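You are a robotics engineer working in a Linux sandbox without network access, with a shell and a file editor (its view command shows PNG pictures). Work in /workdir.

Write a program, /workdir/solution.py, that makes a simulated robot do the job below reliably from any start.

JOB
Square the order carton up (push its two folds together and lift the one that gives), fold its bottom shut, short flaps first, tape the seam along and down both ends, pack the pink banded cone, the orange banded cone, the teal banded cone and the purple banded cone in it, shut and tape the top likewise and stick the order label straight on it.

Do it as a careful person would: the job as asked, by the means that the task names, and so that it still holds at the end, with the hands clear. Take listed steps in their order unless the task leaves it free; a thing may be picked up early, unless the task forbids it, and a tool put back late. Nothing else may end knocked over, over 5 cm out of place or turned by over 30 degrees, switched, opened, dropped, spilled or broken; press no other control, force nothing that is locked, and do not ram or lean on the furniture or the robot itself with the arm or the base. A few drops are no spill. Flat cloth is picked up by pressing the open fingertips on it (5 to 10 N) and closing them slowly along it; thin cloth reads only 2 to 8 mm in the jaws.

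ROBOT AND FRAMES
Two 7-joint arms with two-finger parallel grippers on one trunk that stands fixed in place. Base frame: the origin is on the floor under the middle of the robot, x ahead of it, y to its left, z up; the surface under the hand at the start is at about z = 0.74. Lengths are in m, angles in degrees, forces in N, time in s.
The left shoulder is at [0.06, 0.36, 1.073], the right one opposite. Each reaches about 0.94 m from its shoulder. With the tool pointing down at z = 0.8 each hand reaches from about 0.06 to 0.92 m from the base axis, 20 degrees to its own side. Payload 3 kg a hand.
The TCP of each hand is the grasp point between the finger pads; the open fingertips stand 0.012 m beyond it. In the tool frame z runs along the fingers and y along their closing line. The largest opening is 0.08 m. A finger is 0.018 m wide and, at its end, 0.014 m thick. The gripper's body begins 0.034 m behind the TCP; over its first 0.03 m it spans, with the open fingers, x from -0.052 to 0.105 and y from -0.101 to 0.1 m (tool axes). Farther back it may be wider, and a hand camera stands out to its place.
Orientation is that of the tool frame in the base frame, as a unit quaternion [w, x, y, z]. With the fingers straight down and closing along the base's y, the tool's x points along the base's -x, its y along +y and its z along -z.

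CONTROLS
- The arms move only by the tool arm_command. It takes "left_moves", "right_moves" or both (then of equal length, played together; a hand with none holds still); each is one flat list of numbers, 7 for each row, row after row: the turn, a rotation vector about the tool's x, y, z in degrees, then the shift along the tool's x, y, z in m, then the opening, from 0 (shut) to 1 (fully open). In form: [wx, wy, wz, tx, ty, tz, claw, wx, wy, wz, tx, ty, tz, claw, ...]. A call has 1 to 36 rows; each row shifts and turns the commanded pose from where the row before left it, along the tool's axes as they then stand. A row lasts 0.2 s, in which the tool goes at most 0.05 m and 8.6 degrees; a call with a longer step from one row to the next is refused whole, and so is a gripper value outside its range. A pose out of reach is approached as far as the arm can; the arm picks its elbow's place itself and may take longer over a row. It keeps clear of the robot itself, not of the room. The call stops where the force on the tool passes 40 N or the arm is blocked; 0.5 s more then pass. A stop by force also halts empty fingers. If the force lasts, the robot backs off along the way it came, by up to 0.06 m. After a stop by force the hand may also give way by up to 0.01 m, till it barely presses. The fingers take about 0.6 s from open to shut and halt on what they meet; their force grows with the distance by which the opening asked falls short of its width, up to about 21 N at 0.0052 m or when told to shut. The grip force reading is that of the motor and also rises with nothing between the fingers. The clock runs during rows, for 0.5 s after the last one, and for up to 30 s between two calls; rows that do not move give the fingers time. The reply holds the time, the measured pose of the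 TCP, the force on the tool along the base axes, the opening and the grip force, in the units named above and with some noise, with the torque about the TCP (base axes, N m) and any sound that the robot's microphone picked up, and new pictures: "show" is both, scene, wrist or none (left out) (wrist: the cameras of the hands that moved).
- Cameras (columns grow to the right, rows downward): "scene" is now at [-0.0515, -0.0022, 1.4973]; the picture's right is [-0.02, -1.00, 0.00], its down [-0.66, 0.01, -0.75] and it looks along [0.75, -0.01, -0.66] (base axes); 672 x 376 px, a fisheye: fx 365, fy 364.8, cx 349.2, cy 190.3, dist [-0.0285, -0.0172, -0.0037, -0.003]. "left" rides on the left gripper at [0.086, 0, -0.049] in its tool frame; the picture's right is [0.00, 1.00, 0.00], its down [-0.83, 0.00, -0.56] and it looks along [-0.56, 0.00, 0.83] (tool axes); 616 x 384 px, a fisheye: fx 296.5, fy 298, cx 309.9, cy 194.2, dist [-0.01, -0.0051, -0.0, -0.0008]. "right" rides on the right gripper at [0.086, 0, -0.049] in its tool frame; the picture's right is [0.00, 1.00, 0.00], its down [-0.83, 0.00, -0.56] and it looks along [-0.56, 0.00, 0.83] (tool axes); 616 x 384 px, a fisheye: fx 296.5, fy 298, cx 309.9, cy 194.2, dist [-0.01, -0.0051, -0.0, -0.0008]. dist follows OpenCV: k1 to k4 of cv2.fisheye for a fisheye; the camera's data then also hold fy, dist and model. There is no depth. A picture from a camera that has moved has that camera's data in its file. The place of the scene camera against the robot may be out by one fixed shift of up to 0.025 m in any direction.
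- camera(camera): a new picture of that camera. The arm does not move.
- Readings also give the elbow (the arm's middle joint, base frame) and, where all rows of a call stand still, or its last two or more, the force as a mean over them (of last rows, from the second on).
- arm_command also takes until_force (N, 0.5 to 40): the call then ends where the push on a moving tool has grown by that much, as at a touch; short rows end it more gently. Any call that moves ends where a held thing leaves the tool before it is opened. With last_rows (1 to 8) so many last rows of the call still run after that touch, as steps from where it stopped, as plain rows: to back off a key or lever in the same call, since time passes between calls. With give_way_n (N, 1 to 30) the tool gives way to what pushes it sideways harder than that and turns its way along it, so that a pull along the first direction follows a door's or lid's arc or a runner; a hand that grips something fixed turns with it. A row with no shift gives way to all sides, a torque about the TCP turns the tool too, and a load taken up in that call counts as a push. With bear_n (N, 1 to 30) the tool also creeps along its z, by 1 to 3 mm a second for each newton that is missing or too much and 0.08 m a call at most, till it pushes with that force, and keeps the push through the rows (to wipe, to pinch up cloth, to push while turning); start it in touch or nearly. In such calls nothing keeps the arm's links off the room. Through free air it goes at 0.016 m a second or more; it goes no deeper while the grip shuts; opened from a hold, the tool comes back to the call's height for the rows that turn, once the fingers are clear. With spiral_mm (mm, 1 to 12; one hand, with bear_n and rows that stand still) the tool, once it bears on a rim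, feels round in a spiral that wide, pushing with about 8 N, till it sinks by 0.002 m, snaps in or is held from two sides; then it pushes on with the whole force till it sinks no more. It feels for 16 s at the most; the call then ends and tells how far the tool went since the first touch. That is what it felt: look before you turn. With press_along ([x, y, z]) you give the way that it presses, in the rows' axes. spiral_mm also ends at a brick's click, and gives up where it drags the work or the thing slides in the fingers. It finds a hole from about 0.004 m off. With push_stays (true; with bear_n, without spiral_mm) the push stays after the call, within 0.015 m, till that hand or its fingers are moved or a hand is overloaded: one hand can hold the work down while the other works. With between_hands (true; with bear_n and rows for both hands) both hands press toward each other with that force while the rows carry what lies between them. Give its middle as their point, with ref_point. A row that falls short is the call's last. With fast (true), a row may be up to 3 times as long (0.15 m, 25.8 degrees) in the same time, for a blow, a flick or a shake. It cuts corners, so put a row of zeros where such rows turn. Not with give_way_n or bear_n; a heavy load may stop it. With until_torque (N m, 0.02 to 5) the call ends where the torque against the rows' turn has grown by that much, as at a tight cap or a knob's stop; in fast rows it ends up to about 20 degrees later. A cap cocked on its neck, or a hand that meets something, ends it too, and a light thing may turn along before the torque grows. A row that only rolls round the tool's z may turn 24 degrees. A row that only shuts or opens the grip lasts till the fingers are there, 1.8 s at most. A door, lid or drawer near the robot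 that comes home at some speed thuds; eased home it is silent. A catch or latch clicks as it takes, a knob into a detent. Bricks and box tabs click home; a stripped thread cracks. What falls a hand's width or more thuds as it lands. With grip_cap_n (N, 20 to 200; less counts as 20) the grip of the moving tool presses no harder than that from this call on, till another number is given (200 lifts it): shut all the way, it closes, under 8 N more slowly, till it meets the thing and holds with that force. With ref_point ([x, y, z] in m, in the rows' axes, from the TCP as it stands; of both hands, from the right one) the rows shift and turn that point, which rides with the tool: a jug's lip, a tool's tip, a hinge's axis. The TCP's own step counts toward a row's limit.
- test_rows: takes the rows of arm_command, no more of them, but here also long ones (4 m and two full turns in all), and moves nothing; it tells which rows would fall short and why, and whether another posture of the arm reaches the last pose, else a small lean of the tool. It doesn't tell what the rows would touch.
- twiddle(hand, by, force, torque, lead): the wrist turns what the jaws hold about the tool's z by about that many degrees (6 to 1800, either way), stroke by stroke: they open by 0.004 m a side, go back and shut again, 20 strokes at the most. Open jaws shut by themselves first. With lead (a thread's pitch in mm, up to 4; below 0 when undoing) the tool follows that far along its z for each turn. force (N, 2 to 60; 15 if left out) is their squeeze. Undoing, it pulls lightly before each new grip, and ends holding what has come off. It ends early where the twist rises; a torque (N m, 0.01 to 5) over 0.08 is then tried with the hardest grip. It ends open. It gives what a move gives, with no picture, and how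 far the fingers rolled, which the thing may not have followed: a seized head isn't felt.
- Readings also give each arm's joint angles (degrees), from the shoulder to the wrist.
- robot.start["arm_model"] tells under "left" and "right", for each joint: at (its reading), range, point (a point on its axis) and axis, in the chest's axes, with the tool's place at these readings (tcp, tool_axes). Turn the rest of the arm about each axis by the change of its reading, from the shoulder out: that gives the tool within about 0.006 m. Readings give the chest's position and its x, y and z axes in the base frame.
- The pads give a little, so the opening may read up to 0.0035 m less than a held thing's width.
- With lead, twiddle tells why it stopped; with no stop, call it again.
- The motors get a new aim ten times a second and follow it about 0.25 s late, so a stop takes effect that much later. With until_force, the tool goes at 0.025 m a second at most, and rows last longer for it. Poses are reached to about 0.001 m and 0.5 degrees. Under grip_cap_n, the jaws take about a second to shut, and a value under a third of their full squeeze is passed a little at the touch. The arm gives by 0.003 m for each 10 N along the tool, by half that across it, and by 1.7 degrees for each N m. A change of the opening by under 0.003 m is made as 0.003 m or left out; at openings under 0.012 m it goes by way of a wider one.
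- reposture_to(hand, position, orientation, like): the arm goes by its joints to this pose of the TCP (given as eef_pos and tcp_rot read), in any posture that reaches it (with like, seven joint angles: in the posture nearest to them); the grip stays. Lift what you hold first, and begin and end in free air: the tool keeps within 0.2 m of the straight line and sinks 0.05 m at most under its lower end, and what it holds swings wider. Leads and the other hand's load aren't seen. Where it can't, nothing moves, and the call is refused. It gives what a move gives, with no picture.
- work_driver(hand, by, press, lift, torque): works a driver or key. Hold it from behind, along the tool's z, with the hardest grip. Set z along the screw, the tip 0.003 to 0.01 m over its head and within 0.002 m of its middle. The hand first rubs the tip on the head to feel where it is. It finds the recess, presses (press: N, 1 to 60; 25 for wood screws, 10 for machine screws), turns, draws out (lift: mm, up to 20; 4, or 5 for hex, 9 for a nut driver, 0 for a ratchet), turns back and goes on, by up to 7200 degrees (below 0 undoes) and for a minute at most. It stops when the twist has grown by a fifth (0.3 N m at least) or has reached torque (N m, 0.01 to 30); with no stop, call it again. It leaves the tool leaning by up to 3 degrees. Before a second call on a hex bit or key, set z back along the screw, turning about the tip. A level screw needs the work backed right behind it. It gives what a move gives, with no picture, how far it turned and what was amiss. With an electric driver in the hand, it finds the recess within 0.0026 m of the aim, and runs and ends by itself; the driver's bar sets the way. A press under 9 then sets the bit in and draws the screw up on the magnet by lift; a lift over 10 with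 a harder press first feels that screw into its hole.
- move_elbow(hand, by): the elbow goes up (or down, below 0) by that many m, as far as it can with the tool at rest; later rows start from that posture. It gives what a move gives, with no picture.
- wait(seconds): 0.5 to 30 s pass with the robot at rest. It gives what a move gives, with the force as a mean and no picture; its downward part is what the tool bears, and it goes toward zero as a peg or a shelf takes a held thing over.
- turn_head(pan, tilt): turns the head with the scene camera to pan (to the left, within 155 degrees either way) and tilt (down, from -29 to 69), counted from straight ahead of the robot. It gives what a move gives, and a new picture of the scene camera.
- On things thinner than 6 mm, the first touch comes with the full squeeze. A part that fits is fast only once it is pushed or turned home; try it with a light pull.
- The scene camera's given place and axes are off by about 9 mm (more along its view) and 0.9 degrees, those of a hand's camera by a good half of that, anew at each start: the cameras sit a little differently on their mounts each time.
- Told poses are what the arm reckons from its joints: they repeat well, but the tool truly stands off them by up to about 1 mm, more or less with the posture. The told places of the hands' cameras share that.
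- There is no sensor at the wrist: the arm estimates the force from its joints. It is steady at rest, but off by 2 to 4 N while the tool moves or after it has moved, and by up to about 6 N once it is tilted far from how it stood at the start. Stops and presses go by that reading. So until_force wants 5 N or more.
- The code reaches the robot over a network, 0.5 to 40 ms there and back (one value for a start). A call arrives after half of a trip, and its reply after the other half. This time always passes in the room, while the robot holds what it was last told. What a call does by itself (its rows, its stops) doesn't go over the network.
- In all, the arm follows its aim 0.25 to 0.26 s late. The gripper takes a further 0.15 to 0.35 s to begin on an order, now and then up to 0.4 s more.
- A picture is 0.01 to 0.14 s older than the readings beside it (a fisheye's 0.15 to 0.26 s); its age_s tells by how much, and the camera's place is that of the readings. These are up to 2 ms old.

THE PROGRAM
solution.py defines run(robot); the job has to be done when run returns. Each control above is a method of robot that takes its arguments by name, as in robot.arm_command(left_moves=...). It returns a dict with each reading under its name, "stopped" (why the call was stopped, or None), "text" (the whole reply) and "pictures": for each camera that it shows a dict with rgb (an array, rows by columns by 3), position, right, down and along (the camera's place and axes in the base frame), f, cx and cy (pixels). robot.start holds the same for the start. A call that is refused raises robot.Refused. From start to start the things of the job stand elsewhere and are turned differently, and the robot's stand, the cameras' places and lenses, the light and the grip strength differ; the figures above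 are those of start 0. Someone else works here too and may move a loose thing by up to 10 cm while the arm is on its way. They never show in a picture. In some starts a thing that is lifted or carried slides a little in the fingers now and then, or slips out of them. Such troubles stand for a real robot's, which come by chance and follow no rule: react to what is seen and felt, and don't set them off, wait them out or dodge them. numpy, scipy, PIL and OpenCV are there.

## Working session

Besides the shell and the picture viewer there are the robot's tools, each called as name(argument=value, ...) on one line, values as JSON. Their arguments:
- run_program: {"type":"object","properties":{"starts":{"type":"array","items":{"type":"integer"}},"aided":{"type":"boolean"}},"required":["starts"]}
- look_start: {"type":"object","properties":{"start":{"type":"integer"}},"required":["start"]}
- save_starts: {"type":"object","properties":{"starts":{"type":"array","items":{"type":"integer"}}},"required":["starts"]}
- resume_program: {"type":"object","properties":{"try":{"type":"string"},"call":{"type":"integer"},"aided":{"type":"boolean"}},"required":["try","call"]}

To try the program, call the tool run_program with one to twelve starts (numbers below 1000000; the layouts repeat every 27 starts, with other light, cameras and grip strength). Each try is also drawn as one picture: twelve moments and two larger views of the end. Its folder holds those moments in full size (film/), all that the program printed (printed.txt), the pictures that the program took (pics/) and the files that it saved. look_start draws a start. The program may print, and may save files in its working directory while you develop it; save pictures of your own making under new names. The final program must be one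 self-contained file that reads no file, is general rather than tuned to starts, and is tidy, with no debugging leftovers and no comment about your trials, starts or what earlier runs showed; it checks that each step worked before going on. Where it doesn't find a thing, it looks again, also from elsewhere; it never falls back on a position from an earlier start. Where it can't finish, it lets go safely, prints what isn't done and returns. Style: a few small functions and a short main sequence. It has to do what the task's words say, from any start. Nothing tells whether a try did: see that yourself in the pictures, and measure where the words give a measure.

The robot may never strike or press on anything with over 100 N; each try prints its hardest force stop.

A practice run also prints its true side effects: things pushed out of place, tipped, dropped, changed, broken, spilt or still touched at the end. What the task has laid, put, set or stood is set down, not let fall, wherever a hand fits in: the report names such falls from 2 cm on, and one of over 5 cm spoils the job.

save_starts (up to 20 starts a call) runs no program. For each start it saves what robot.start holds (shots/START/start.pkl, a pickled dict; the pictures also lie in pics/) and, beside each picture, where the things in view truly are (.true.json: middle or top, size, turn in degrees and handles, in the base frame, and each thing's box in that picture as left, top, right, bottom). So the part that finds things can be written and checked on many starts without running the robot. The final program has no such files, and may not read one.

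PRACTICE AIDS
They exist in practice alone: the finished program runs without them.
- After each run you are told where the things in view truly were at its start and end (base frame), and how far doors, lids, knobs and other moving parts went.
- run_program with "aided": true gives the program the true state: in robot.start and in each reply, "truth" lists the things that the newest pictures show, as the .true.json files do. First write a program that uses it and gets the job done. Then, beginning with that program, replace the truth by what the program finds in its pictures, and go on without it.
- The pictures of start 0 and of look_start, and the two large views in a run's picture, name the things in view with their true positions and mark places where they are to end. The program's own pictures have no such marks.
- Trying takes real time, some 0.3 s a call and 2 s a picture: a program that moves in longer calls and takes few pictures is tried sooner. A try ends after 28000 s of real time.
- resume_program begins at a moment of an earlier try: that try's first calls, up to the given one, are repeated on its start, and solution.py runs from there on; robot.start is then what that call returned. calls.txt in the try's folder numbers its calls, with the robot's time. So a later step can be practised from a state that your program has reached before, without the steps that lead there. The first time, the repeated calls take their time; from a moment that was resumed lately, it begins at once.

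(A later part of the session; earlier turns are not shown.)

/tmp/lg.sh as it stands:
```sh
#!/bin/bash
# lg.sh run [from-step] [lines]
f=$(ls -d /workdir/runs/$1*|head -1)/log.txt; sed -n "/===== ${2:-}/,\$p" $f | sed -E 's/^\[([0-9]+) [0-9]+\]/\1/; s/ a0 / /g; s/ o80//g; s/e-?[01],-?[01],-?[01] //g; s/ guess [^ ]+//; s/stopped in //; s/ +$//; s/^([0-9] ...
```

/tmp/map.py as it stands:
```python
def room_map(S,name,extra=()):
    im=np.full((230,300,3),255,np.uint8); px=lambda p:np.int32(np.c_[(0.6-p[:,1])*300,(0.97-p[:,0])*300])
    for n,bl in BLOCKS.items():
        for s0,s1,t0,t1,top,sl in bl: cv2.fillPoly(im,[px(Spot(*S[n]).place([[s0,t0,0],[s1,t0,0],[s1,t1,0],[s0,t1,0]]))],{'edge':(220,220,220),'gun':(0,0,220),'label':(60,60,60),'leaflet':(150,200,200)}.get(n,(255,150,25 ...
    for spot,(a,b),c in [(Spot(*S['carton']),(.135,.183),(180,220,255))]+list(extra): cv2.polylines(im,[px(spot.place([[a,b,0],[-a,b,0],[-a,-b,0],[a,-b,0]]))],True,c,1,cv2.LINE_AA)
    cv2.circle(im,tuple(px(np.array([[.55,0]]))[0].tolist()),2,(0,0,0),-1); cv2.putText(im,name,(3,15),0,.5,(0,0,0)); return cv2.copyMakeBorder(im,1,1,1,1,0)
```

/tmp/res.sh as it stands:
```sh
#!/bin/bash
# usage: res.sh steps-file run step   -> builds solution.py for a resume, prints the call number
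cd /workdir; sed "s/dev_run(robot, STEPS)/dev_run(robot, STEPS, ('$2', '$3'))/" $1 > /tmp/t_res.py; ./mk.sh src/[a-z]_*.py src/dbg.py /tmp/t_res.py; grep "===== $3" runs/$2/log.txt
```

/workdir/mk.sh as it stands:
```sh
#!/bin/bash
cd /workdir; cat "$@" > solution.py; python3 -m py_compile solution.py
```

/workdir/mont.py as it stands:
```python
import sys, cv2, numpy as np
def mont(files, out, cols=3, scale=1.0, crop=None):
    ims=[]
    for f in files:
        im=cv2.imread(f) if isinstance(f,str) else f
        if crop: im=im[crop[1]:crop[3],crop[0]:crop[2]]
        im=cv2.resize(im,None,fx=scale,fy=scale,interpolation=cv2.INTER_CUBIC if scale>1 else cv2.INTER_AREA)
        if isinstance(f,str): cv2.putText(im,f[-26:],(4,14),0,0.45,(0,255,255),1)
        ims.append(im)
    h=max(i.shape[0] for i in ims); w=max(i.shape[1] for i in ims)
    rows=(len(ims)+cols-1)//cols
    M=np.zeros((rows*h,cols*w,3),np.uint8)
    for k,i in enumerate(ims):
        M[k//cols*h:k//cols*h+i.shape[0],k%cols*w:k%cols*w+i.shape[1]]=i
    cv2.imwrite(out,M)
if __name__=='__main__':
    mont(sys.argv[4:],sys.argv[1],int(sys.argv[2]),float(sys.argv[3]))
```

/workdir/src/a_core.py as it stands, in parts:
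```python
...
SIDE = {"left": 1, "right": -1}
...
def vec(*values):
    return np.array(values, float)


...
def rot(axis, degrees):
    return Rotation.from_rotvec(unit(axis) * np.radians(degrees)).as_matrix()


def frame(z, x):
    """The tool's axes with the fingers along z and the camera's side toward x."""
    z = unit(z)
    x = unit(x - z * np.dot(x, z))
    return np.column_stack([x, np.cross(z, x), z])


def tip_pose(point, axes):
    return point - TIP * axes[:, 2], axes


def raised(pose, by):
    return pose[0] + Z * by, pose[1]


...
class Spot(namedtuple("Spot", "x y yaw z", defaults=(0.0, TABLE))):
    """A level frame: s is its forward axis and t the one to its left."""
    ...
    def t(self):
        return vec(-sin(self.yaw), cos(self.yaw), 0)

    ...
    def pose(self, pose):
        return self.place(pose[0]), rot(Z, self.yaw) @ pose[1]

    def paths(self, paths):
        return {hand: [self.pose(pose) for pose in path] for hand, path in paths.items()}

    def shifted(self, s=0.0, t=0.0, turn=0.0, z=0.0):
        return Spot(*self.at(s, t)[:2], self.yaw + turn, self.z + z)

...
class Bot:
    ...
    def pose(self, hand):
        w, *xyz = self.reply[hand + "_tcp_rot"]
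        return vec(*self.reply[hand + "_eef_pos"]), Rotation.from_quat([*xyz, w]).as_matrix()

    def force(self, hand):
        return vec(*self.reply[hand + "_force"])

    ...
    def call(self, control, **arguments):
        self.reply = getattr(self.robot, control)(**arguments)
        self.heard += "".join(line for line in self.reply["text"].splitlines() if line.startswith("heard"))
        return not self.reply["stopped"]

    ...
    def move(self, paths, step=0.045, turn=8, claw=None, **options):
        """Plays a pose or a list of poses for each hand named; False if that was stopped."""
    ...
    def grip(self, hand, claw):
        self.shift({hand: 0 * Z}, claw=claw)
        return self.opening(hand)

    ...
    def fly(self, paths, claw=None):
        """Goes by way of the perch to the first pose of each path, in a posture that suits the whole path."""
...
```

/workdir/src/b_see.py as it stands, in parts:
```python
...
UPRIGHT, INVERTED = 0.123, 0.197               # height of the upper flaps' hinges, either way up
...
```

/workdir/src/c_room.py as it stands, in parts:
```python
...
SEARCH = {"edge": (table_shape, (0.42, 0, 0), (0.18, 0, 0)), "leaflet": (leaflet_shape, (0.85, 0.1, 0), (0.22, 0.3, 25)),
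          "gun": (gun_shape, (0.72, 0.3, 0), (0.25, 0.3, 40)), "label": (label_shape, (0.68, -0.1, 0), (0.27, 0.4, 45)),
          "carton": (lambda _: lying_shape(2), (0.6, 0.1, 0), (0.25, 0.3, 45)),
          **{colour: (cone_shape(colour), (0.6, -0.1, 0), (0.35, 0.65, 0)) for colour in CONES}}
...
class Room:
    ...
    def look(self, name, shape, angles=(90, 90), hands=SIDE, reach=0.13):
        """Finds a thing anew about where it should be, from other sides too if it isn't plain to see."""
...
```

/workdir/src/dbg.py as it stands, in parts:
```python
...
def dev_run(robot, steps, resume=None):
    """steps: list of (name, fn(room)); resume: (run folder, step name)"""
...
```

```bash
cd /workdir; /tmp/lg.sh 068_start103 open 130 | cut -c1-150 | grep -v 'press'; /tmp/lg.sh 068_start102 open 130 | grep -E 'open_out|AGAIN|fit' | cut -c1-150 | head -40
```

```text
===== open after call 71
  fit slide_flat/look [11, 12] card 594,41,2.5 a90 c1.00 s0.58 true ? bw=178 lw=2
  plan open_out/slide_flat 511,45,-9.5 cost 1.61 here 5.51
83 open_out/slide_flat | l 595,41,769 F0,-1,1
88 open_out/slide_flat | l 514,45,764 e3,0,5 a1 F7,0,9
AGAIN the flat carton could not be slid into the open
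  fit slide_flat/look [13, 14] card 517,45,-6.5 a90 c1.00 s0.61 true ? bw=178 lw=2 rw=2
  plan open_out/slide_flat 510,44,-11.0 cost 1.16 here 2.11
100 open_out/slide_flat | l 517,44,769 F1,1,1
105 open_out/slide_flat | l 513,44,764 e3,0,4 a1 F4,1,11
AGAIN the flat carton could not be slid into the open
  fit slide_flat/look [15, 16] card 512,45,-8.4 a90 c1.00 s0.61 true ? bw=178 lw=2 rw=2
  plan open_out/slide_flat 510,44,-10.9 cost 1.04 here 1.33
117 open_out/slide_flat | l 512,44,769 F0,1,0
121 open_out/slide_flat | l 513,44,764 e2,0,4 F0,0,8
AGAIN the flat carton could not be slid into the open
  fit slide_flat/look [17, 18] card 512,44,-8.7 a90 c1.00 s0.61 true ? bw=178 lw=2
  plan open_out/slide_flat 510,44,-10.9 cost 1.03 here 1.26
133 open_out/slide_flat | l 512,44,768 F1,1,1
137 open_out/slide_flat | l 512,44,764 e2,0,4 a1 F2,1,10
AGAIN the flat carton could not be slid into the open
  fit slide_flat/look [19, 20] card 512,44,-8.9 a90 c1.00 s0.61 true ? bw=178 lw=2
  plan open_out/slide_flat 511,44,-10.9 cost 1.02 here 1.20
149 open_out/slide_flat | l 511,45,769 F-2,1,1
152 open_out/slide_flat | l 512,44,764 e1,-1,3 a1 F1,2,8
ine 953, in open_out
    spot = slide_flat(room)
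  File "solution.py", line 935, in slide_flat
    for _ in attempts("the flat carton could not be slid into the open", 5):
             ~~~~~~~~^^^^^^^^^^^^^^^^^^^^^^^^^^^^^^^^^^^^^^^^^^^^^^^^^^^^^^
  File "solution.py", line 1340, in attempts
    for k in _attempts(what, count):
             ~~~~~~~~~^^^^^^^^^^^^^
  File "solution.py", line 861, in attempts
    raise Failed(what)
<run_path>.Failed: the flat carton could not be slid into the open

  fit slide_flat/look [11, 12] card 597,144,13.1 a90 c0.99 s0.63 true ? lw=2
  plan open_out/slide_flat 511,146,-4.5 cost 1.37 here 13.40
83 open_out/slide_flat | l 597,143,769 F-1,1,1
87 open_out/slide_flat | l 514,145,765 e3,-1,5 a1 F2,-1,11
AGAIN the flat carton could not be slid into the open
  fit slide_flat/look [13, 14] card 517,145,-3.3 a90 c1.00 s0.61 true ? bw=178 lw=2
  plan open_out/slide_flat 516,73,-28.0 cost 0.39 here 1.47
99 open_out/slide_flat | l 517,145,769 F-2,2,-1
103 open_out/slide_flat | l 517,72,765 e1,0,4 F0,5,11
AGAIN the flat carton could not be slid into the open
  fit slide_flat/look [15, 16] card 517,74,-26.9 a90 c1.00 s0.61 true ?
  plan open_out/slide_flat 518,72,-27.8 cost 0.15 here 0.17
116 s_open/open_out | l 609,254,774 F-1,2,0 | r 427,-106,774 F-1,1,-1
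117 s_open/open_out | l 608,254,754 F-2,1,0 | r 426,-106,755 F0,1,0
118 s_open/open_out | l 604,246,754 F1,2,-1 | r 432,-97,754 F-1,0,0
119 open_out/press | l 603,244,754 e4,9,1 a1 F9,20,1 | r 433,-93,753 e-4,-8,-2 a1 F-12,-21,6
120 open_out/press | l 602,244,755 e5,13,2 a1 F13,28,0 | r 433,-93,753 e-6,-12,-2 a1 F-19,-30,10
121 open_out/<genexpr> | r 434,-92,762 e-5,-12,-4 a1 F-15,-30,1
122 open_out/<genexpr> | r 435,-90,784 e-4,-10,-2 a1 F-12,-27,4
123 open_out/<genexpr> | r 457,-48,865 e-20,-43,-27 a1 F-1,-3,2 !q21,14,16,136,-7,31,-20 STOP row 23 (left hand): the force on the tool passed its lim
124 s_open/open_out | l 608,256,754 e2,7,1 a1 F-1,1,0 | r 448,-65,866 F-1,0,-1
  fit open_out/look [17, 18] card 522,84,-26.6 a17 c1.00 s0.62 true 470,112,63.2 bw=163 lw=17 rw=17
AGAIN the carton would not open
  fit slide_flat/look [19, 20] card 524,82,-26.7 a90 c1.00 s0.35 true 524,85,63.2 bw=163 lw=17 rw=17
  plan open_out/slide_flat 518,73,-28.0 cost 0.18 here 0.23
145 s_open/open_out | l 614,264,773 F-2,0,2 | r 434,-98,774 F0,0,0
146 s_open/open_out | l 615,263,754 F0,0,1 | r 433,-98,755 F-1,-1,1
147 s_open/open_out | l 611,255,754 F1,2,1 | r 438,-89,755 F-2,-4,1
148 open_out/press | l 611,257,756 e6,14,2 a1 F14,28,0 | r 439,-87,755 e-5,-10,0 a1 F-14,-30,9
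149 open_out/press | l 610,258,756 e7,16,2 a1 F0,3,2 !q10,35,1,122,5,24,-111 | r 440,-87,755 e-5,-11,-1 a2 F-1,-3,-1 STOP row 1 (right hand): the forc
150 open_out/press | l 611,259,757 e6,12,1 a1 F14,28,2 | r 442,-85,754 e-4,-9,-1 a1 F-14,-31,8
151 open_out/press | l 611,260,757 e7,15,2 a1 F1,3,1 !q10,35,0,122,4,24,-110 | r 442,-84,754 e-4,-10,-1 a2 F-1,-3,1 STOP row 1 (right hand): the force
152 open_out/press | l 611,262,758 e6,12,1 a1 F14,27,0 | r 444,-82,754 e-4,-9,0 a1 F-13,-30,8
153 s_open/open_out | l 615,266,757 F-2,-1,1 | r 438,-91,754 a1 F-1,1,1
  fit open_out/look [21, 22] card 526,90,-26.4 a18 c0.99 s0.62 true 474,120,63.9 bw=163 lw=17 rw=17
AGAIN the carton would not open
  fit slide_flat/look [23, 24] card 527,89,-26.7 a90 c0.99 s0.35 true 528,92,63.9 bw=163 lw=17 rw=17
  plan open_out/slide_flat 518,73,-28.0 cost 0.19 here 0.40
173 open_out/slide_flat | l 527,89,769 F0,0,2
177 open_out/slide_flat | l 521,74,765 e3,1,5 a1 F0,6,12
```

```bash
cd /workdir; for f in runs/0[0-5]*_start0/log.txt; do if grep -q "===== bring" $f; then echo $f; sed -n '/===== square/,/===== flip/p' $f | grep -E "fit (square|bring|seal|flap)" | cut -c1-170 | head -7; fi; done 2>/dev/null | tail -24
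```

```text
runs/050_start0/log.txt
  fit square_up/look [17, 18] card 570,80,65.7 a31 c0.64 s0.50 guess 559,83,65.9 true 568,84,65.7 bw=149 lw=31 rw=31
  fit square_up/look [19, 20] card 569,78,27.4 a89 c0.76 s0.45 guess 570,80,26.3 true 568,82,25.5 bw=90 lw=90 rw=90
  fit bring/look [21, 22] card 570,78,28.2 a90 c0.85 s0.41 guess 569,78,27.4 true 568,82,25.5 bw=90 lw=90 rw=90
  fit bring/look [23, 24] card 591,89,0.7 a90 c0.67 s0.32 guess 558,83,5.9 true 570,86,6.3 bw=114 lw=66 rw=66
  fit bring/look [25, 26] card 542,88,2.1 a90 c0.73 s0.25 guess 558,83,5.9 true 570,85,5.7 bw=115 lw=65 rw=65
  fit bring/look [25, 26, 27, 28] card 541,85,3.6 a90 c0.77 s0.24 guess 558,83,5.9 true 570,85,5.7 bw=115 lw=65 rw=65
  fit bring/look [25, 26, 27, 28, 29, 30] card 542,85,3.8 a90 c0.71 s0.25 guess 558,83,5.9 true 570,85,5.7 bw=115 lw=65 rw=65
runs/051_start0/log.txt
```

View /workdir/runs/068_start101/film.png

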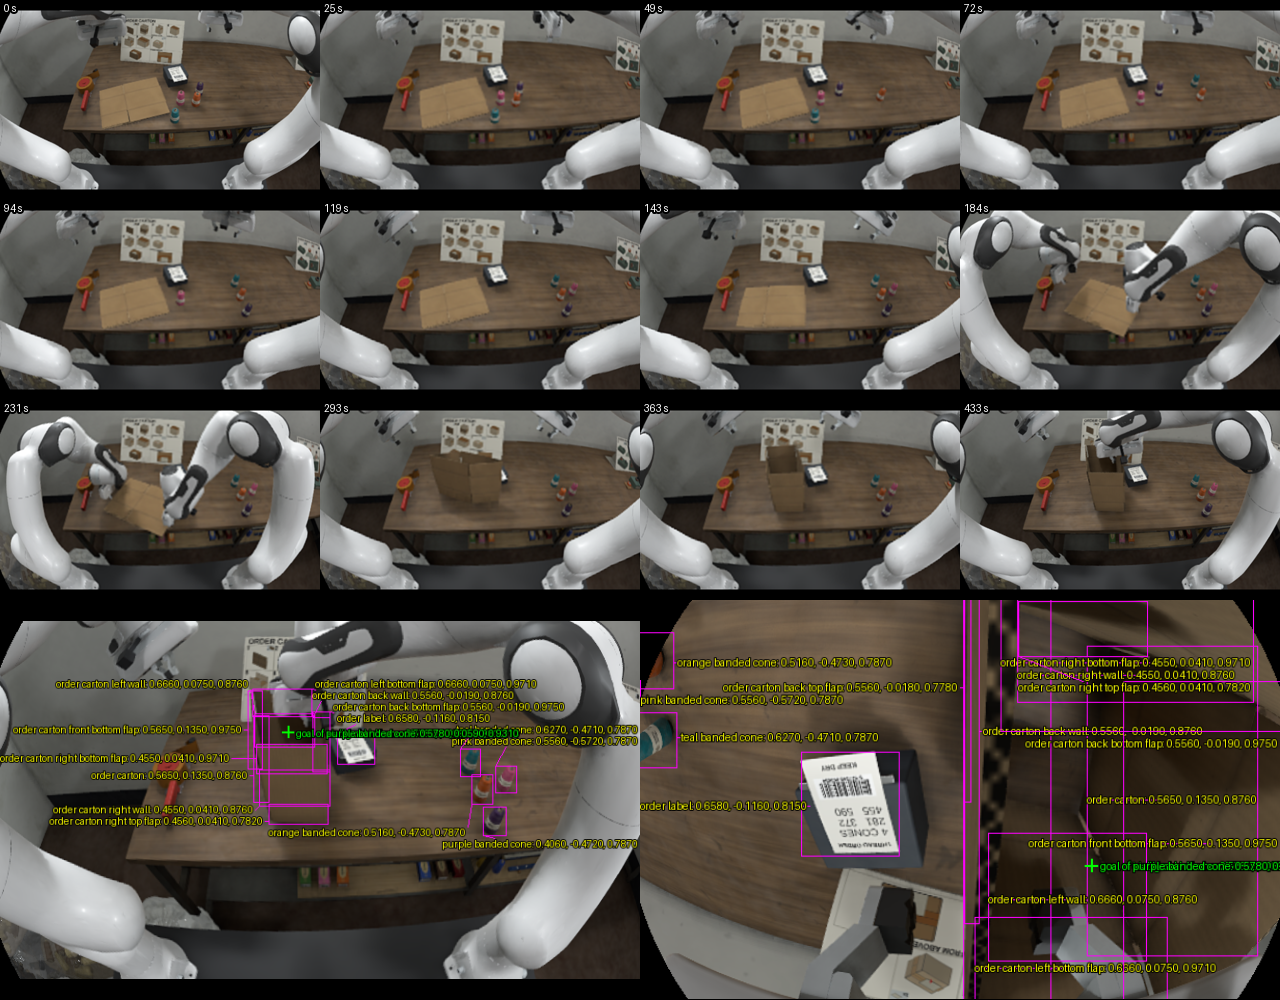

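```bash
cd /workdir; for r in 051 052 053; do echo $r; grep -E "=====|fit |plan|square_up|carry|transport" runs/${r}_start0/log.txt | cut -c1-160 | head -22; done | head -48
```

```text
051
===== bring after call 154
  fit bring/look [21, 22] card 569,81,24.7 a90 c0.65 s0.43 guess 569,78,27.4 true 568,82,25.5 bw=90 lw=90 rw=90
  plan bring 552,82,7.4 cost 0.11 here 0.35
[166 276] bring/carry | r 602,12,994 e0,0,0 a0 F0,3,-2 o56 
[167 277] bring/carry | r 601,12,994 e0,0,0 a0 F0,3,-2 o3 
[168 280] bring/carry | r 562,6,1006 e0,0,0 a0 F1,3,-3 o3 
[169 281] bring/carry | r 562,6,995 e0,0,1 a0 F-1,2,1 o3 
[170 282] bring/carry | r 562,6,994 e0,0,0 a0 F0,2,0 o40 
  fit bring/look [23, 24] card 561,82,4.4 a90 c0.96 s0.37 guess 552,82,7.4 true 563,83,7.5 bw=98 lw=82 rw=82
  plan bring 552,82,7.4 cost 0.11 here 0.16
===== bottom after call 178
  fit flap_angle/look [25, 26] card 560,83,4.0 a94 c0.98 s0.40 guess 561,82,4.4 true 560,84,4.0 bw=93 lbf=93 lw=87 rbf=95 rw=87
  fit take_gun/approach [27] red 691,387,1.1 a0 c1.00 s0.70 guess 690,385,0.8
  fit flap_angle/look [28, 29] card 534,42,-18.3 a53 c0.91 s0.44 guess 560,83,4.0 true 534,44,-18.1 bbf=53 bw=90 fbf=53 lbf=87 rbf=87 rw=90
  fit flap_angle/look [30, 31] card 535,42,-17.5 a53 c0.95 s0.45 guess 534,42,-18.3 true 534,44,-18.1 bbf=53 bw=90 fbf=53 lbf=87 rbf=87 rw=90
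  fit take_gun/approach [32] red 712,390,1.9 a0 c1.00 s0.71 guess 691,387,1.1
  fit take_gun/approach [33] red 712,389,1.7 a0 c1.00 s0.71 guess 712,390,1.9
  fit flap_angle/look [34, 35] card 494,15,-40.4 a52 c0.91 s0.49 guess 535,42,-17.5 true 493,18,-40.5 bbf=53 bw=90 fbf=53 lbf=87 lw=90 rbf=87 rw=90
  fit flap_angle/look [36, 37] card 493,16,-40.4 a52 c0.87 s0.52 guess 494,15,-40.4 true 493,18,-40.5 bbf=53 bw=90 fbf=53 lbf=87 lw=90 rbf=87 rw=90
  fit take_gun/approach [38] red 729,392,2.4 a0 c1.00 s0.70 guess 712,389,1.7
  fit take_gun/approach [39] red 729,392,2.2 a0 c1.00 s0.71 guess 729,392,2.4
  fit flap_angle/look [40, 41] card 445,11,-65.0 a53 c0.74 s0.60 guess 493,16,-40.4 true 446,14,114.8 bbf=53 bw=90 fbf=53 lbf=87 lw=90 rbf=87 rw=90
052
===== bottom after call 178
053
===== bottom after call 178
  fit flap_angle/look [25, 26] card 561,83,6.4 a93 c1.00 s0.41 guess 561,82,4.4 true 562,84,4.6 bw=93 lbf=94 lw=87 rbf=95 rw=87
  fit seal/look [27] card 566,86,7.5 a90 c1.00 s0.37 guess 561,83,6.4 true 567,90,6.9 bbf=90 bw=88 fbf=90 lbf=90 lw=92 rbf=90 rw=92
  fit take_gun/approach [28] red 692,387,1.0 a0 c1.00 s0.66 guess 690,385,0.8
  fit flap_angle/look [31, 32] card 566,106,6.6 a88 c0.89 s0.35 guess 566,86,7.5 true 570,86,6.3 bbf=90 btf=2 bw=88 fbf=90 lbf=90 lw=92 rbf=90 rw=92
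===== flip after call 259
  plan turn_over 543,94,3.9 cost 0.14 here 0.62
[264 462] turn_over/transport | l 553,219,842 e0,0,0 a0 F-3,2,2 o80 | r 580,-6,842 e0,0,0 a0 F2,3,-4 o80 
[265 463] turn_over/transport | l 557,199,841 e0,7,-1 a0 F-4,16,1 o80 | r 578,14,842 e2,-6,0 a0 F1,-8,-4 o80 
[266 466] turn_over/transport | l 553,194,966 e15,14,113 a155 F-3,6,8 o79 !q-9,16,5,135,90,84,3 | r 572,16,964 e23,8,111 a154 F2,-1,-1 o80 !q2,28,20,117,94,70,9
[267 470] turn_over/transport | l 552,186,909 e17,-21,66 a67 F-2,3,6 o80 !q-8,24,6,130,84,79,-86 | r 567,14,909 e16,33,66 a65 F5,3,0 o80 !q4,34,18,114,87,66,-80
[268 472] turn_over/transport | l 533,215,1042 e-1,-2,-1 a1 F-3,4,1 o80 | r 551,-29,1042 e-1,0,-2 a0 F2,4,-4 o80 
  fit bring/look [33, 34] card 564,98,6.3 a90 c0.99 s0.39 guess 543,94,3.9 true 564,100,5.1 bbf=90 bw=88 fbf=90 lbf=90 lw=92 rbf=90 rw=92
  plan turn_over/bring 543,93,3.8 cost 0.07 here 0.49
[280 496] bring/carry | r 573,21,951 e0,-1,31 a0 F-1,0,0 o56 !q32,23,5,106,-2,52,32 STOP stopped in row 2 (right hand): the force on the tool changed by as muc
[281 497] bring/carry | r 573,22,952 e0,0,1 a0 F-1,1,2 o40 
  fit bring/look [35, 36] card 563,93,5.5 a90 c0.98 s0.37 guess 564,98,6.3 true 564,96,5.1 bbf=90 btf=2 bw=88 fbf=90 lbf=90 lw=92 rbf=90 rw=92
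  plan turn_over/bring 543,93,3.8 cost 0.07 here 0.35
[293 517] bring/carry | r 570,16,951 e0,-1,31 a0 F0,4,2 o56 !q32,22,4,107,-2,51,32 STOP stopped in row 2 (right hand): the force on the tool changed by as muc
[294 518] bring/carry | r 570,17,952 e0,1,1 a0 F-1,4,4 o40 
  fit bring/look [37, 38] card 563,89,5.1 a90 c0.98 s0.37 guess 563,93,5.5 true 564,92,5.1 bbf=90 btf=2 bw=88 fbf=90 lbf=90 lw=92 rbf=90 rw=92
  plan turn_over/bring 543,93,3.8 cost 0.07 here 0.33
```

```bash
cd /workdir; sed -n '/===== square/,$p' runs/050_start0/log.txt | grep -E "^\[" | cut -c1-170 | sed -n 1,16p; grep -n "def transport" -A16 runs/050_start0/solution.py 2>/dev/null | head -30; grep -n "def clasp" -A5 runs/050_start0/solution.py; ls runs/050_start0 | grep -v pkl
```

```text
[140 233] square_up | l 614,307,902 e0,0,0 a0 F-5,3,1 o0 | r 525,-147,902 e0,0,0 a0 F4,4,-3 o0 
[141 234] square_up | l 607,273,903 e-1,0,0 a0 F-4,3,1 o0 | r 532,-112,902 e0,-1,0 a0 F2,4,-4 o0 
[142 236] square_up | l 602,243,903 e0,0,0 a0 F-3,5,0 o0 | r 538,-83,903 e0,-1,0 a0 F1,1,-3 o0 
[143 238] square_up | l 591,187,903 e0,-1,0 a0 F-3,5,1 o0 | r 548,-27,903 e0,0,0 a0 F3,1,-4 o0 
[144 240] square_up | l 621,177,902 e1,0,0 a0 F-4,4,1 o0 | r 519,-17,902 e0,-1,0 a0 F2,1,-4 o0 
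[145 242] square_up | l 613,161,903 e3,5,0 a0 F3,13,0 o0 | r 528,1,902 e-1,-4,0 a0 F-4,-9,-4 o0 
[146 245] square_up | l 662,254,903 e1,0,0 a0 F-4,2,0 o0 | r 478,-93,903 e0,0,0 a0 F4,4,-4 o0 
[167 278] bring/transport | l 517,178,878 e0,0,-1 a0 F-4,3,3 o80 | r 624,-21,880 e0,1,1 a0 F1,3,-4 o80 
[168 280] bring/transport | l 530,155,878 e0,1,0 a0 F-5,5,3 o80 | r 611,2,879 e0,0,0 a0 F3,3,-4 o80 
[169 283] bring/transport | l 549,170,890 e-1,1,-1 a0 F-4,3,2 o80 | r 567,-2,891 e0,0,0 a0 F2,4,-3 o80 
[170 284] bring/transport | l 550,170,888 e0,1,0 a0 F-3,2,3 o80 | r 567,-3,889 e0,0,0 a0 F2,4,-4 o80 
[171 285] bring/transport | l 550,170,877 e0,1,0 a0 F-3,3,3 o80 | r 567,-3,878 e-1,0,0 a0 F2,2,-2 o80 
[172 286] bring/transport | l 547,196,878 e0,1,-1 a0 F-3,3,2 o80 | r 569,-30,879 e-1,0,0 a0 F2,6,-5 o80 
[173 288] bring/transport | l 546,206,1043 e0,1,-1 a0 F-3,4,2 o80 | r 571,-39,1043 e0,1,0 a0 F2,4,-4 o80 
[186 311] bring/transport | l 591,202,878 e1,0,0 a0 F-4,4,3 o80 | r 593,-24,879 e0,0,1 a0 F2,4,-2 o80 
[187 312] bring/transport | l 590,175,878 e-1,0,0 a0 F-2,5,2 o80 | r 593,2,878 e1,-1,0 a0 F2,3,-4 o80 
958:def transport(room, goal, height, roll=0):
959-    """Clasps the carton by its long walls and sets it down at the goal, turned over if roll says so."""
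960-    bot, spot = room.bot, room.spots["carton"]
961-    lift = max(lift_for(room, BOX, spot, goal), 0.115 * bool(roll))
962-    landing = INVERTED - height if roll else height
963-    ready = spot.paths(pair(clasp_pose(0.3, 0.04), clasp_pose(height, 0.02)))
964-    way = joined(*[place.paths(pair(clasp_pose(height + lift, -0.007, roll * n / 12)))
965-                   for n, place in enumerate([spot] + between(spot, goal, 12))])
966-    bot.fly(joined(ready, {hand: path[::3] for hand, path in way.items()}), claw=1)
967-    bot.move(ready)
968-    bot.move(spot.paths(pair(clasp_pose(height, -0.007))), step=0.005)
969-    bot.move(way, step=0.02, turn=6)
970-    bot.move(goal.paths(pair(clasp_pose(landing + 0.01, -0.007, roll))), step=0.02)
971-    bot.move(goal.paths(pair(clasp_pose(landing - 0.001, -0.007, roll))), step=0.004)
972-    bot.move(goal.paths(pair(clasp_pose(landing, 0.02, roll))), step=0.006)
973-    bot.move(goal.paths(pair(clasp_pose(0.3, 0.03, roll))))
974-    room.spots["carton"] = goal
719:def clasp_pose(height, gap, roll=0.0):
720-    """Fingertips on a long wall, with the carton rolled about t."""
721-    dip = np.interp(abs(roll), (0, 40, 140, 180), (18, 0, 0, -18))
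722-    return tip_pose(vec(0, 0.079 + 0.009 * abs(sin(dip)) + gap, height), rot(Y, roll) @ slanted(-Y, dip, Z))
723-
724-
calls.txt
film
film.png
log.txt
pics
printed.txt
solution.py
```

```bash
cd /workdir; cat > /tmp/t5.py <<'EOF'
def tru(bot):
    NCALL[0]+=1; T={t['name']:t for t in bot.robot.camera(camera='scene').get('truth') or []}
    return ' '.join('%s=%.1f'%(''.join(x[0] for x in n[13:].split()),t['now']) for n,t in sorted(T.items()) if 'now' in t and abs(t['now'])>1.5)+' t=%.0f'%bot.reply['clock']
def P(*a): print(*a,file=open('feel.txt','a'))
def s_x(room):
    bot=room.bot; spot=room.spots['carton']; P('start',tru(bot))
    for k in range(2): bot.call('wait',seconds=30); P('wait',tru(bot))
    hold=(vec(0,-0.077,INVERTED+0.057),frame(-Z,-X))
    bot.fly({'right':[spot.pose(raised(hold,.07)),spot.pose(hold)]},claw=.7); bot.move({'right':spot.pose(hold)}); bot.grip('right',0); P('grip',tru(bot))
    for up in (.025,.08):
        bot.move({'right':spot.pose(raised(hold,up))},step=.02); P('up',up,tru(bot))
    for k in range(3): bot.call('wait',seconds=10); P('wait',tru(bot))
    bot.move({'right':spot.pose(hold)},step=.02); P('down',tru(bot))
    bot.move({'right':spot.shifted(-.03).pose(raised(hold,.01))},step=.01); P('back',tru(bot))
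    bot.move({'right':spot.shifted(.02).pose(raised(hold,.01))},step=.01); P('fwd',tru(bot))
    bot.move({'right':spot.shifted(.02).pose(hold)},step=.01); bot.grip('right',.5); P('free',tru(bot))
STEPS=[('bring',s_x)]
def run(robot): dev_run(robot, STEPS)
EOF
/tmp/res.sh /tmp/t5.py 068_start101 bring
```

```text
===== bring after call 199
```

resume_program(try="068_start101", call=199, aided=true)

```text
start 101: the program ran to its end; ended at 439 s after 30 calls; force stops 2, the hardest at 44 N; side effects: none; picture: runs/069_start101/film.png
truly, at the start (base frame, m): pink banded cone middle [0.502, -0.121, 0.787], turned -145.0 degrees; order carton inside top [0.454, 0.202, 0.818], turned -76.0 degrees; orange banded cone middle [0.49, -0.202, 0.787], turned 15.0 degrees; teal banded cone middle [0.394, -0.083, 0.787], turned 59.0 degrees; purple banded cone middle [0.563, -0.231, 0.787], turned -97.0 degrees; order label middle [0.658, -0.116, 0.815], turned -76.0 degrees; order carton left wall middle [0.499, 0.245, 0.748], turned to 2.0 degrees (shut 90.0, open 0.0); order carton left top flap middle [0.591, 0.269, 0.748], turned to 0.0 degrees (shut 90.0, open 0.0); order carton front top flap middle [0.603, 0.241, 0.742], turned to 0.0 degrees (shut 90.0, open 0.0); order carton left bottom flap middle [0.407, 0.222, 0.748], turned to 0.0 degrees (shut 90.0, open 0.0); order carton back wall middle [0.544, 0.071, 0.751], turned to 178.0 degrees (shut 90.0, open 0.0); order carton front bottom flap middle [0.411, 0.192, 0.742], turned to 0.0 degrees (shut 90.0, open 0.0); label feeder middle [0.683, -0.109, 0.777], turned -76.0 degrees; order carton back top flap middle [0.64, 0.095, 0.751], turned to 0.0 degrees (shut 90.0, open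 0.0); order carton back bottom flap middle [0.448, 0.046, 0.751], turned to 0.0 degrees (shut 90.0, open 0.0); order carton right wall middle [0.552, 0.042, 0.744], turned to 2.0 degrees (shut 90.0, open 0.0)
truly, at the end (base frame, m): order carton middle [0.566, 0.142, 0.876], turned -153.0 degrees; pink banded cone middle [0.556, -0.572, 0.787], turned -145.0 degrees; order carton inside top [0.601, 0.074, 0.931], turned -153.0 degrees; orange banded cone middle [0.516, -0.473, 0.787], turned 15.0 degrees; teal banded cone middle [0.627, -0.471, 0.787], turned 60.0 degrees; purple banded cone middle [0.406, -0.472, 0.787], turned -97.0 degrees; order label middle [0.658, -0.116, 0.815], turned -76.0 degrees; order carton back bottom flap middle [0.611, -0.005, 0.975], turned to -0.3 degrees (shut 90.0, open 0.0); order carton back wall middle [0.611, -0.004, 0.876], turned to 100.4 degrees (shut 90.0, open 0.0); order carton right bottom flap middle [0.494, 0.021, 0.971], turned to 0.1 degrees (shut 90.0, open 0.0); order carton left bottom flap middle [0.684, 0.117, 0.971], turned to 0.0 degrees (shut 90.0, open 0.0); order carton front bottom flap middle [0.566, 0.142, 0.975], turned to 0.2 degrees (shut 90.0, open 0.0); order carton right wall middle [0.494, 0.02, 0.876], turned to 79.6 degrees (shut 90.0, open 0.0); order carton left wall middle [0.684, 0.117, 0.876], turned to 79.6 degrees (shut 90.0, open 0.0); order carton back top flap middle [0.611, -0.005, 0.778], turned to -0.4 degrees (shut 90.0, open 0.0); order carton right top flap middle [0.494, 0.021, 0.782], turned to 1.1 degrees (shut 90.0, open 0.0)
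truly, parts that move: order carton left wall turns from 90 (shut) to 0 (open) degrees: 2 at the start, 2 to 135 on the way, 79.6 at the end; order carton left top flap turns from 90 (shut) to 0 (open) degrees: 0 at the start, -1.3 to 0 on the way, -1.3 at the end; order carton front top flap turns from 90 (shut) to 0 (open) degrees: 0 at the start, 0 to 2.1 on the way, 0.9 at the end; order carton left bottom flap turns from 90 (shut) to 0 (open) degrees: 0 at the start, 0 to 0 on the way, 0 at the end; order carton back wall turns from 90 (shut) to 0 (open) degrees: 178 at the start, 45 to 178 on the way, 100.4 at the end; order carton front bottom flap turns from 90 (shut) to 0 (open) degrees: 0 at the start, 0 to 0.2 on the way, 0.2 at the end; order carton back top flap turns from 90 (shut) to 0 (open) degrees: 0 at the start, -0.8 to 0 on the way, -0.4 at the end; order carton back bottom flap turns from 90 (shut) to 0 (open) degrees: 0 at the start, -15.2 to 0 on the way, -0.3 at the end
```

```bash
cd /workdir; cat runs/069*/feel.txt
```

```text
start bw=89.5 lw=90.5 rw=90.5 t=330
wait bw=89.5 lw=90.5 rw=90.5 t=361
wait bw=89.5 lw=90.5 rw=90.5 t=391
grip bw=89.5 lw=90.5 rw=90.5 t=399
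up 0.025 bbf=-4.2 bw=96.8 lw=83.2 rw=83.2 t=400
up 0.08 bbf=-4.2 bw=97.5 lw=82.5 rw=82.5 t=401
wait bbf=-4.2 bw=97.5 lw=82.5 rw=82.5 t=412
wait bbf=-4.2 bw=97.6 lw=82.4 rw=82.4 t=422
wait bbf=-4.2 bw=97.6 lw=82.4 rw=82.4 t=433
down bw=98.3 lw=81.7 rw=81.7 t=434
back bbf=-3.6 bw=100.2 lw=79.8 rw=79.8 t=436
fwd bbf=-3.5 bw=100.2 lw=79.8 rw=79.8 t=437
free bw=100.4 lw=79.6 rw=79.6 t=439
```

```bash
cd /workdir; cat > /tmp/t4.py <<'EOF'
def tru(bot):
    NCALL[0]+=1; T={t['name']:t for t in bot.robot.camera(camera='scene').get('truth') or []}
    for n,t in T.items():
        if n in('order carton left wall','order carton right wall'): return t['now']
        if n in('order carton back wall',): return round(180-t['now'],1)
def tipc(side,gap,h,lean):
    axes=rot(X,lean*side)@frame(-Z,Y*side); return tip_pose(vec(0,side*(0.183+gap),h)+0.009*axes[:,0],axes)
def P(*a): print(*a,file=open('feel.txt','a'))
def hard(room,vs):
    bot=room.bot; spot=room.look("carton", SEARCH["carton"][0]).spot
    def go(gl,gr,hl,hr,ll,lr,**k): return bot.move(spot.paths({'left':[tipc(1,gl,hl,ll)],'right':[tipc(-1,gr,hr,lr)]}),**k)
    bot.fly(spot.paths({'left':[tipc(1,.012,.12,0),tipc(1,.012,0,0)],'right':[tipc(-1,.012,.12,0),tipc(-1,.012,0,0)]}),claw=1)
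    f=lambda:(bot.force('left')-bot.force('right'))@spot.t/2
    for ll,lr,hl,hr,F in vs:
        go(.012,.012,.02,.02,ll,lr); go(.012,.012,hl,hr,ll,lr); g=-.002; out=[]
        for _ in range(6):
            go(g,g,hl,hr,ll,lr,step=.004)
            if f()>F-1: break
            g-=max(.0005,(F-f())/2700)
        out.append('g%.0f f%.0f z%.0f,%.0f a%s'%(g*1e3,f(),bot.force('left')[2],bot.force('right')[2],tru(bot)))
        for up in (.008,.02,.04):
            go(g,g-up*up/.72,hl,hr+up,ll,lr,step=.002); out.append('f%.0f a%s'%(f(),tru(bot)))
        go(g+.006,g+.006,hl,hr+.002,ll,lr,step=.005); go(.012,.012,hl,hr+.002,ll,lr,step=.005)
        P((ll,lr,hl,hr),' | '.join(out))
def s_x(room):
    room.spots['carton']=Spot(.503,.073,-28); room.bot.aim={h:room.bot.pose(h) for h in SIDE}; room.bot.claw={h:1 for h in SIDE}
    hard(room,[(-4,8,.001,.005,20),(-4,8,.001,.005,24),(-4,8,.001,.005,28),(-4,8,-.001,.005,24),(-12,8,0,.005,24),(-12,8,0,.012,24),(-4,0,0,.011,24),(-20,15,-.001,.005,24),(-12,15,-.002,.005,20)])
STEPS=[('open',s_x)]
def run(robot): dev_run(robot, STEPS)
EOF
/tmp/res.sh /tmp/t4.py 068_start101 open
```

```text
===== open after call 71
```

resume_program(try="068_start101", call=104, aided=true)

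```text
start 101: the program ran to its end; ended at 318 s after 145 calls; force stops 8, the hardest at 40 N; side effects: none; picture: runs/070_start101/film.png
truly, at the start (base frame, m): pink banded cone middle [0.502, -0.121, 0.787], turned -145.0 degrees; order carton inside top [0.454, 0.202, 0.818], turned -76.0 degrees; orange banded cone middle [0.49, -0.202, 0.787], turned 15.0 degrees; teal banded cone middle [0.394, -0.083, 0.787], turned 59.0 degrees; purple banded cone middle [0.563, -0.231, 0.787], turned -97.0 degrees; order label middle [0.658, -0.116, 0.815], turned -76.0 degrees; order carton left wall middle [0.499, 0.245, 0.748], turned to 2.0 degrees (shut 90.0, open 0.0); order carton left top flap middle [0.591, 0.269, 0.748], turned to 0.0 degrees (shut 90.0, open 0.0); order carton front top flap middle [0.603, 0.241, 0.742], turned to 0.0 degrees (shut 90.0, open 0.0); order carton left bottom flap middle [0.407, 0.222, 0.748], turned to 0.0 degrees (shut 90.0, open 0.0); order carton back wall middle [0.544, 0.071, 0.751], turned to 178.0 degrees (shut 90.0, open 0.0); order carton front bottom flap middle [0.411, 0.192, 0.742], turned to 0.0 degrees (shut 90.0, open 0.0); label feeder middle [0.683, -0.109, 0.777], turned -76.0 degrees; order carton back top flap middle [0.64, 0.095, 0.751], turned to 0.0 degrees (shut 90.0, open 0.0); order carton back bottom flap middle [0.448, 0.046, 0.751], turned to 0.0 degrees (shut 90.0, open 0.0); order carton right wall middle [0.552, 0.042, 0.744], turned to 2.0 degrees (shut 90.0, open 0.0)
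truly, at the end (base frame, m): pink banded cone middle [0.556, -0.572, 0.787], turned -145.0 degrees; order carton inside top [0.49, 0.164, 0.818], turned -118.0 degrees; orange banded cone middle [0.516, -0.473, 0.787], turned 15.0 degrees; teal banded cone middle [0.627, -0.471, 0.787], turned 60.0 degrees; purple banded cone middle [0.406, -0.472, 0.787], turned -97.0 degrees; order label middle [0.658, -0.116, 0.815], turned -76.0 degrees; order carton left wall middle [0.552, 0.166, 0.751], turned to 4.2 degrees (shut 90.0, open 0.0); order carton right wall middle [0.454, -0.021, 0.747], turned to 4.2 degrees (shut 90.0, open 0.0); order carton back wall middle [0.468, 0.006, 0.757], turned to 175.8 degrees (shut 90.0, open 0.0); order carton left top flap middle [0.636, 0.121, 0.751], turned to 0.0 degrees (shut 90.0, open 0.0); order carton left bottom flap middle [0.468, 0.21, 0.751], turned to 0.0 degrees (shut 90.0, open 0.0); order carton right bottom flap middle [0.37, 0.024, 0.747], turned to -0.0 degrees (shut 90.0, open 0.0); order carton right top flap middle [0.538, -0.065, 0.747], turned to -0.0 degrees (shut 90.0, open 0.0); order carton front top flap middle [0.625, 0.093, 0.742], turned to 0.1 degrees (shut 90.0, open 0.0); order carton front bottom flap middle [0.45, 0.185, 0.742], turned to 0.1 degrees (shut 90.0, open 0.0); order carton back bottom flap middle [0.381, 0.052, 0.757], turned to 0.0 degrees (shut 90.0, open 0.0)
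truly, parts that move: order carton left wall turns from 90 (shut) to 0 (open) degrees: 2 at the start, 2 to 18.8 on the way, 4.2 at the end; order carton left top flap turns from 90 (shut) to 0 (open) degrees: 0 at the start, 0 to 0 on the way, 0 at the end; order carton front top flap turns from 90 (shut) to 0 (open) degrees: 0 at the start, 0 to 0.1 on the way, 0.1 at the end; order carton left bottom flap turns from 90 (shut) to 0 (open) degrees: 0 at the start, 0 to 0 on the way, 0 at the end; order carton back wall turns from 90 (shut) to 0 (open) degrees: 178 at the start, 161.2 to 178 on the way, 175.8 at the end; order carton front bottom flap turns from 90 (shut) to 0 (open) degrees: 0 at the start, 0 to 0.1 on the way, 0.1 at the end; order carton back top flap turns from 90 (shut) to 0 (open) degrees: 0 at the start, 0 to 0 on the way, 0 at the end; order carton back bottom flap turns from 90 (shut) to 0 (open) degrees: 0 at the start, 0 to 0 on the way, 0 at the end
```

```bash
cd /workdir; cat runs/070*/feel.txt
```

```text
(-4, 8, 0.001, 0.005) g-12 f19 z2,4 a2.0 | f20 a2.0 | f20 a2.0 | f21 a2.0
(-4, 8, 0.001, 0.005) g-13 f23 z1,2 a2.0 | f22 a2.0 | f23 a2.0 | f22 a2.0
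(-4, 8, 0.001, 0.005) g-16 f28 z1,3 a2.0 | f28 a2.0 | f28 a9.2 | f26 a17.3
(-4, 8, -0.001, 0.005) g-12 f23 z5,5 a2.0 | f22 a4.4 | f22 a9.4 | f19 a17.5
(-12, 8, 0, 0.005) g-14 f25 z7,1 a2.0 | f25 a4.8 | f24 a9.7 | f20 a18.1
(-12, 8, 0, 0.012) g-15 f25 z6,1 a2.4 | f26 a5.5 | f24 a10.4 | f20 a18.8
(-4, 0, 0, 0.011) g-13 f23 z-1,1 a3.2 | f24 a6.2 | f22 a10.8 | f21 a18.7
(-20, 15, -0.001, 0.005) g-13 f23 z14,-0 a2.3 | f23 a5.6 | f22 a10.4 | f19 a18.6
(-12, 15, -0.002, 0.005) g-15 f27 z7,1 a2.5 | f28 a5.5 | f28 a10.3 | f25 a18.6
```

```bash
cd /workdir; cat /tmp/dry.sh; cat /tmp/lib.py | head -30; ls /tmp/*.py /tmp/*.pkl 2>/dev/null | tr '\n' ' '; cat /tmp/dry.py | cut -c1-260
```

```text
cd /workdir; (python3 /tmp/dry.py $1 $(seq 0 13) > /tmp/d1.txt 2>&1 ) & python3 /tmp/dry.py $1 $(seq 14 26) > /tmp/d2.txt 2>&1; wait; cat /tmp/d1.txt /tmp/d2.txt | grep -v '^ *$' | cut -c1-330
import pickle, glob, sys, time, os
os.chdir('/workdir'); sys.path.append('/workdir')
for f in sorted(glob.glob('/workdir/src/[a-z]_*.py')): exec(compile(open(f).read(), f, 'exec'))
np.set_printoptions(precision=4, suppress=True, linewidth=200)
from mont import mont

def loadp(f, b=None):
    d = pickle.load(open(f, 'rb')); h = d['hand']; p = Picture(d['data'], d['mount'] if b is None else b.mount[h], d.get('white', 0) if b is None else b.white[h]); p.truth = d['truth']; p.hand = h; return p
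class Fake:
    def __init__(s): s.mount = {h: np.zeros(6) for h in SIDE}; s.white = {}
def bgr(a): return np.ascontiguousarray(np.clip(np.nan_to_num(a), 0, 255).astype(np.uint8)[..., ::-1])
def draw(p, items, k=1):
    im = cv2.resize(bgr(p.data['rgb']), None, fx=k, fy=k, interpolation=cv2.INTER_CUBIC)
    for shape, spot in items:
        for l in shape.lines: cv2.polylines(im, [np.int32(((p.pixels(spot.place(l)) + .5) * k - .5) * 16)], False, (0, 255, 0), 1, cv2.LINE_AA, 4)
    return im
/tmp/c1.py /tmp/c2.py /tmp/c3.py /tmp/c4.py /tmp/c5.py /tmp/c6.py /tmp/dry.py /tmp/e1.py /tmp/e2.py /tmp/ed.py /tmp/f.py /tmp/f2.py /tmp/f3.py /tmp/lay.py /tmp/lay2.py /tmp/lib.py /tmp/map.py /tmp/mounts.pkl /tmp/p1.py /tmp/p2.py /tmp/p3.py /tmp/p4.py /tmp/pa.py /tmp/q1.py /tmp/q2.py /tmp/q3.py /tmp/q4.py /tmp/q5.py /tmp/q6.py /tmp/q7.py /tmp/q8.py /tmp/reg.py /tmp/rooms.pkl /tmp/rooms27.pkl /tmp/show.py /tmp/t2.py /tmp/t3.py /tmp/t3h.py /tmp/t4.py /tmp/t4h.py /tmp/t5.py /tmp/t_dry.py /tmp/t_res.py /tmp/t_x.py /tmp/v1.py /tmp/v2.py /tmp/v3.py # dry run: kinematics and clearances only
__name__='x'; exec(open('/tmp/p1.py').read()); exec(open('/tmp/map.py').read())
def where():
    f=sys._getframe(2); n=[]
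    while f and f.f_code.co_name!='<module>': n.append(f.f_code.co_name); f=f.f_back
    return '/'.join([x for x in n[::-1] if x not in('<lambda>','shift','grip','s_open')][-2:])
class Rob:
    Refused=KeyError
    start=ST
class DB(Bot):
    def __init__(s):
        Bot.__init__(s,Rob); s.q={h:vec(*ST[h+'_joint angles']) for h in SIDE}; s.W={}
    def note(s,k,v):
        s.W[k]=max(s.W.get(k,-1e9),v)
    def call(s,c,**a):
        if c=='reposture_to': s.q[a['hand']]=vec(*a['like'])
        return True
    def pose(s,h): return s.aim[h] if hasattr(s,'q') else Bot.pose(s,h)
    def move(s,paths,step=.045,turn=8,claw=None,**o):
        paths={h:p if isinstance(p,list) else [p] for h,p in paths.items()}; w=where(); s.prev=getattr(s,'last',''); s.last=s.prev if 'clear' in w[-5:] else w; w+='<'+s.prev if 'clear' in w[-5:] else ''
        for h,rows in s.rows(paths,.04,12).items():
            for _,pose in rows:
                s.q[h],e=s.arms[h].inverse(pose,s.q[h])
                if e>.008: s.note(w+' '+h[0]+' reach',e*1000)
                wo=['edge','lane']+(list(CONES) if 'cone' in w else [])+(['gun'] if 'gun' in w else [])+(['label'] if 'take_label' in w else []); G=s.room.gaps(pose[0]+HAND@pose[1].T,wo); g=G.min(); nm=[n for n,bl in BLOCKS.items() if n in s.room.spots and n n
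                if g<.006: s.note(w+' '+h[0]+' gap:'+nm,-g*1000)
            s.aim[h]=rows[-1][1]
        return True
    def press(s,*a,**k): return True
    def opening(s,h): return {'pick_cone':.033,'put_cone':.033,'stand_up':.003,'carry':.003}.get(where().split('/')[-1],.022)
    def picture(s,h): return None
def dlook(s,name,shape,angles=(90,90),**k):
    s.n=getattr(s,'n',0)+(angles==(20,120)); s.pictures=[]; w=sys._getframe(2).f_code.co_name; return Fit(s.spots[name],{(2,60):35,(20,120):39 if s.n==1 else 89}.get(angles,-53 if w=='splay' else 90),1,1)
def dappr(s,name,hand,hover,shape=None): s.bot.move({hand:hover(s.spots[name])}); return s.spots[name]
Room.look,Room.approach=dlook,dappr
_plan=Room.plan
def dplan(s,*a):
    r=_plan(s,*a); s.out.append('%s(%.1f)'%(fmt(r[0]),r[1](r[0]))); return r
Room.plan=dplan
free_places=lambda room,p:[Spot(x,y) for y in (-.48,-.59) for x in (.58,.69)]
exec(open(sys.argv[1]).read())
for k in (sys.argv[2:] or range(27)):
    bot=DB(); room=Room(bot); bot.room=room; room.out=[]; room.first=None; room.spots={n:Spot(*v) for n,v in R[str(k)].items()}
    try:
        for n,fn in STEPS[1:]: fn(room)
    except Failed as e: room.out.append('FAILED %s'%e)
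    print(k,*dict.fromkeys(room.out),'\n     ','; '.join('%s %.0f'%(k,v*(-1 if 'gap' in k else 1)) for k,v in bot.W.items()),flush=True)
```

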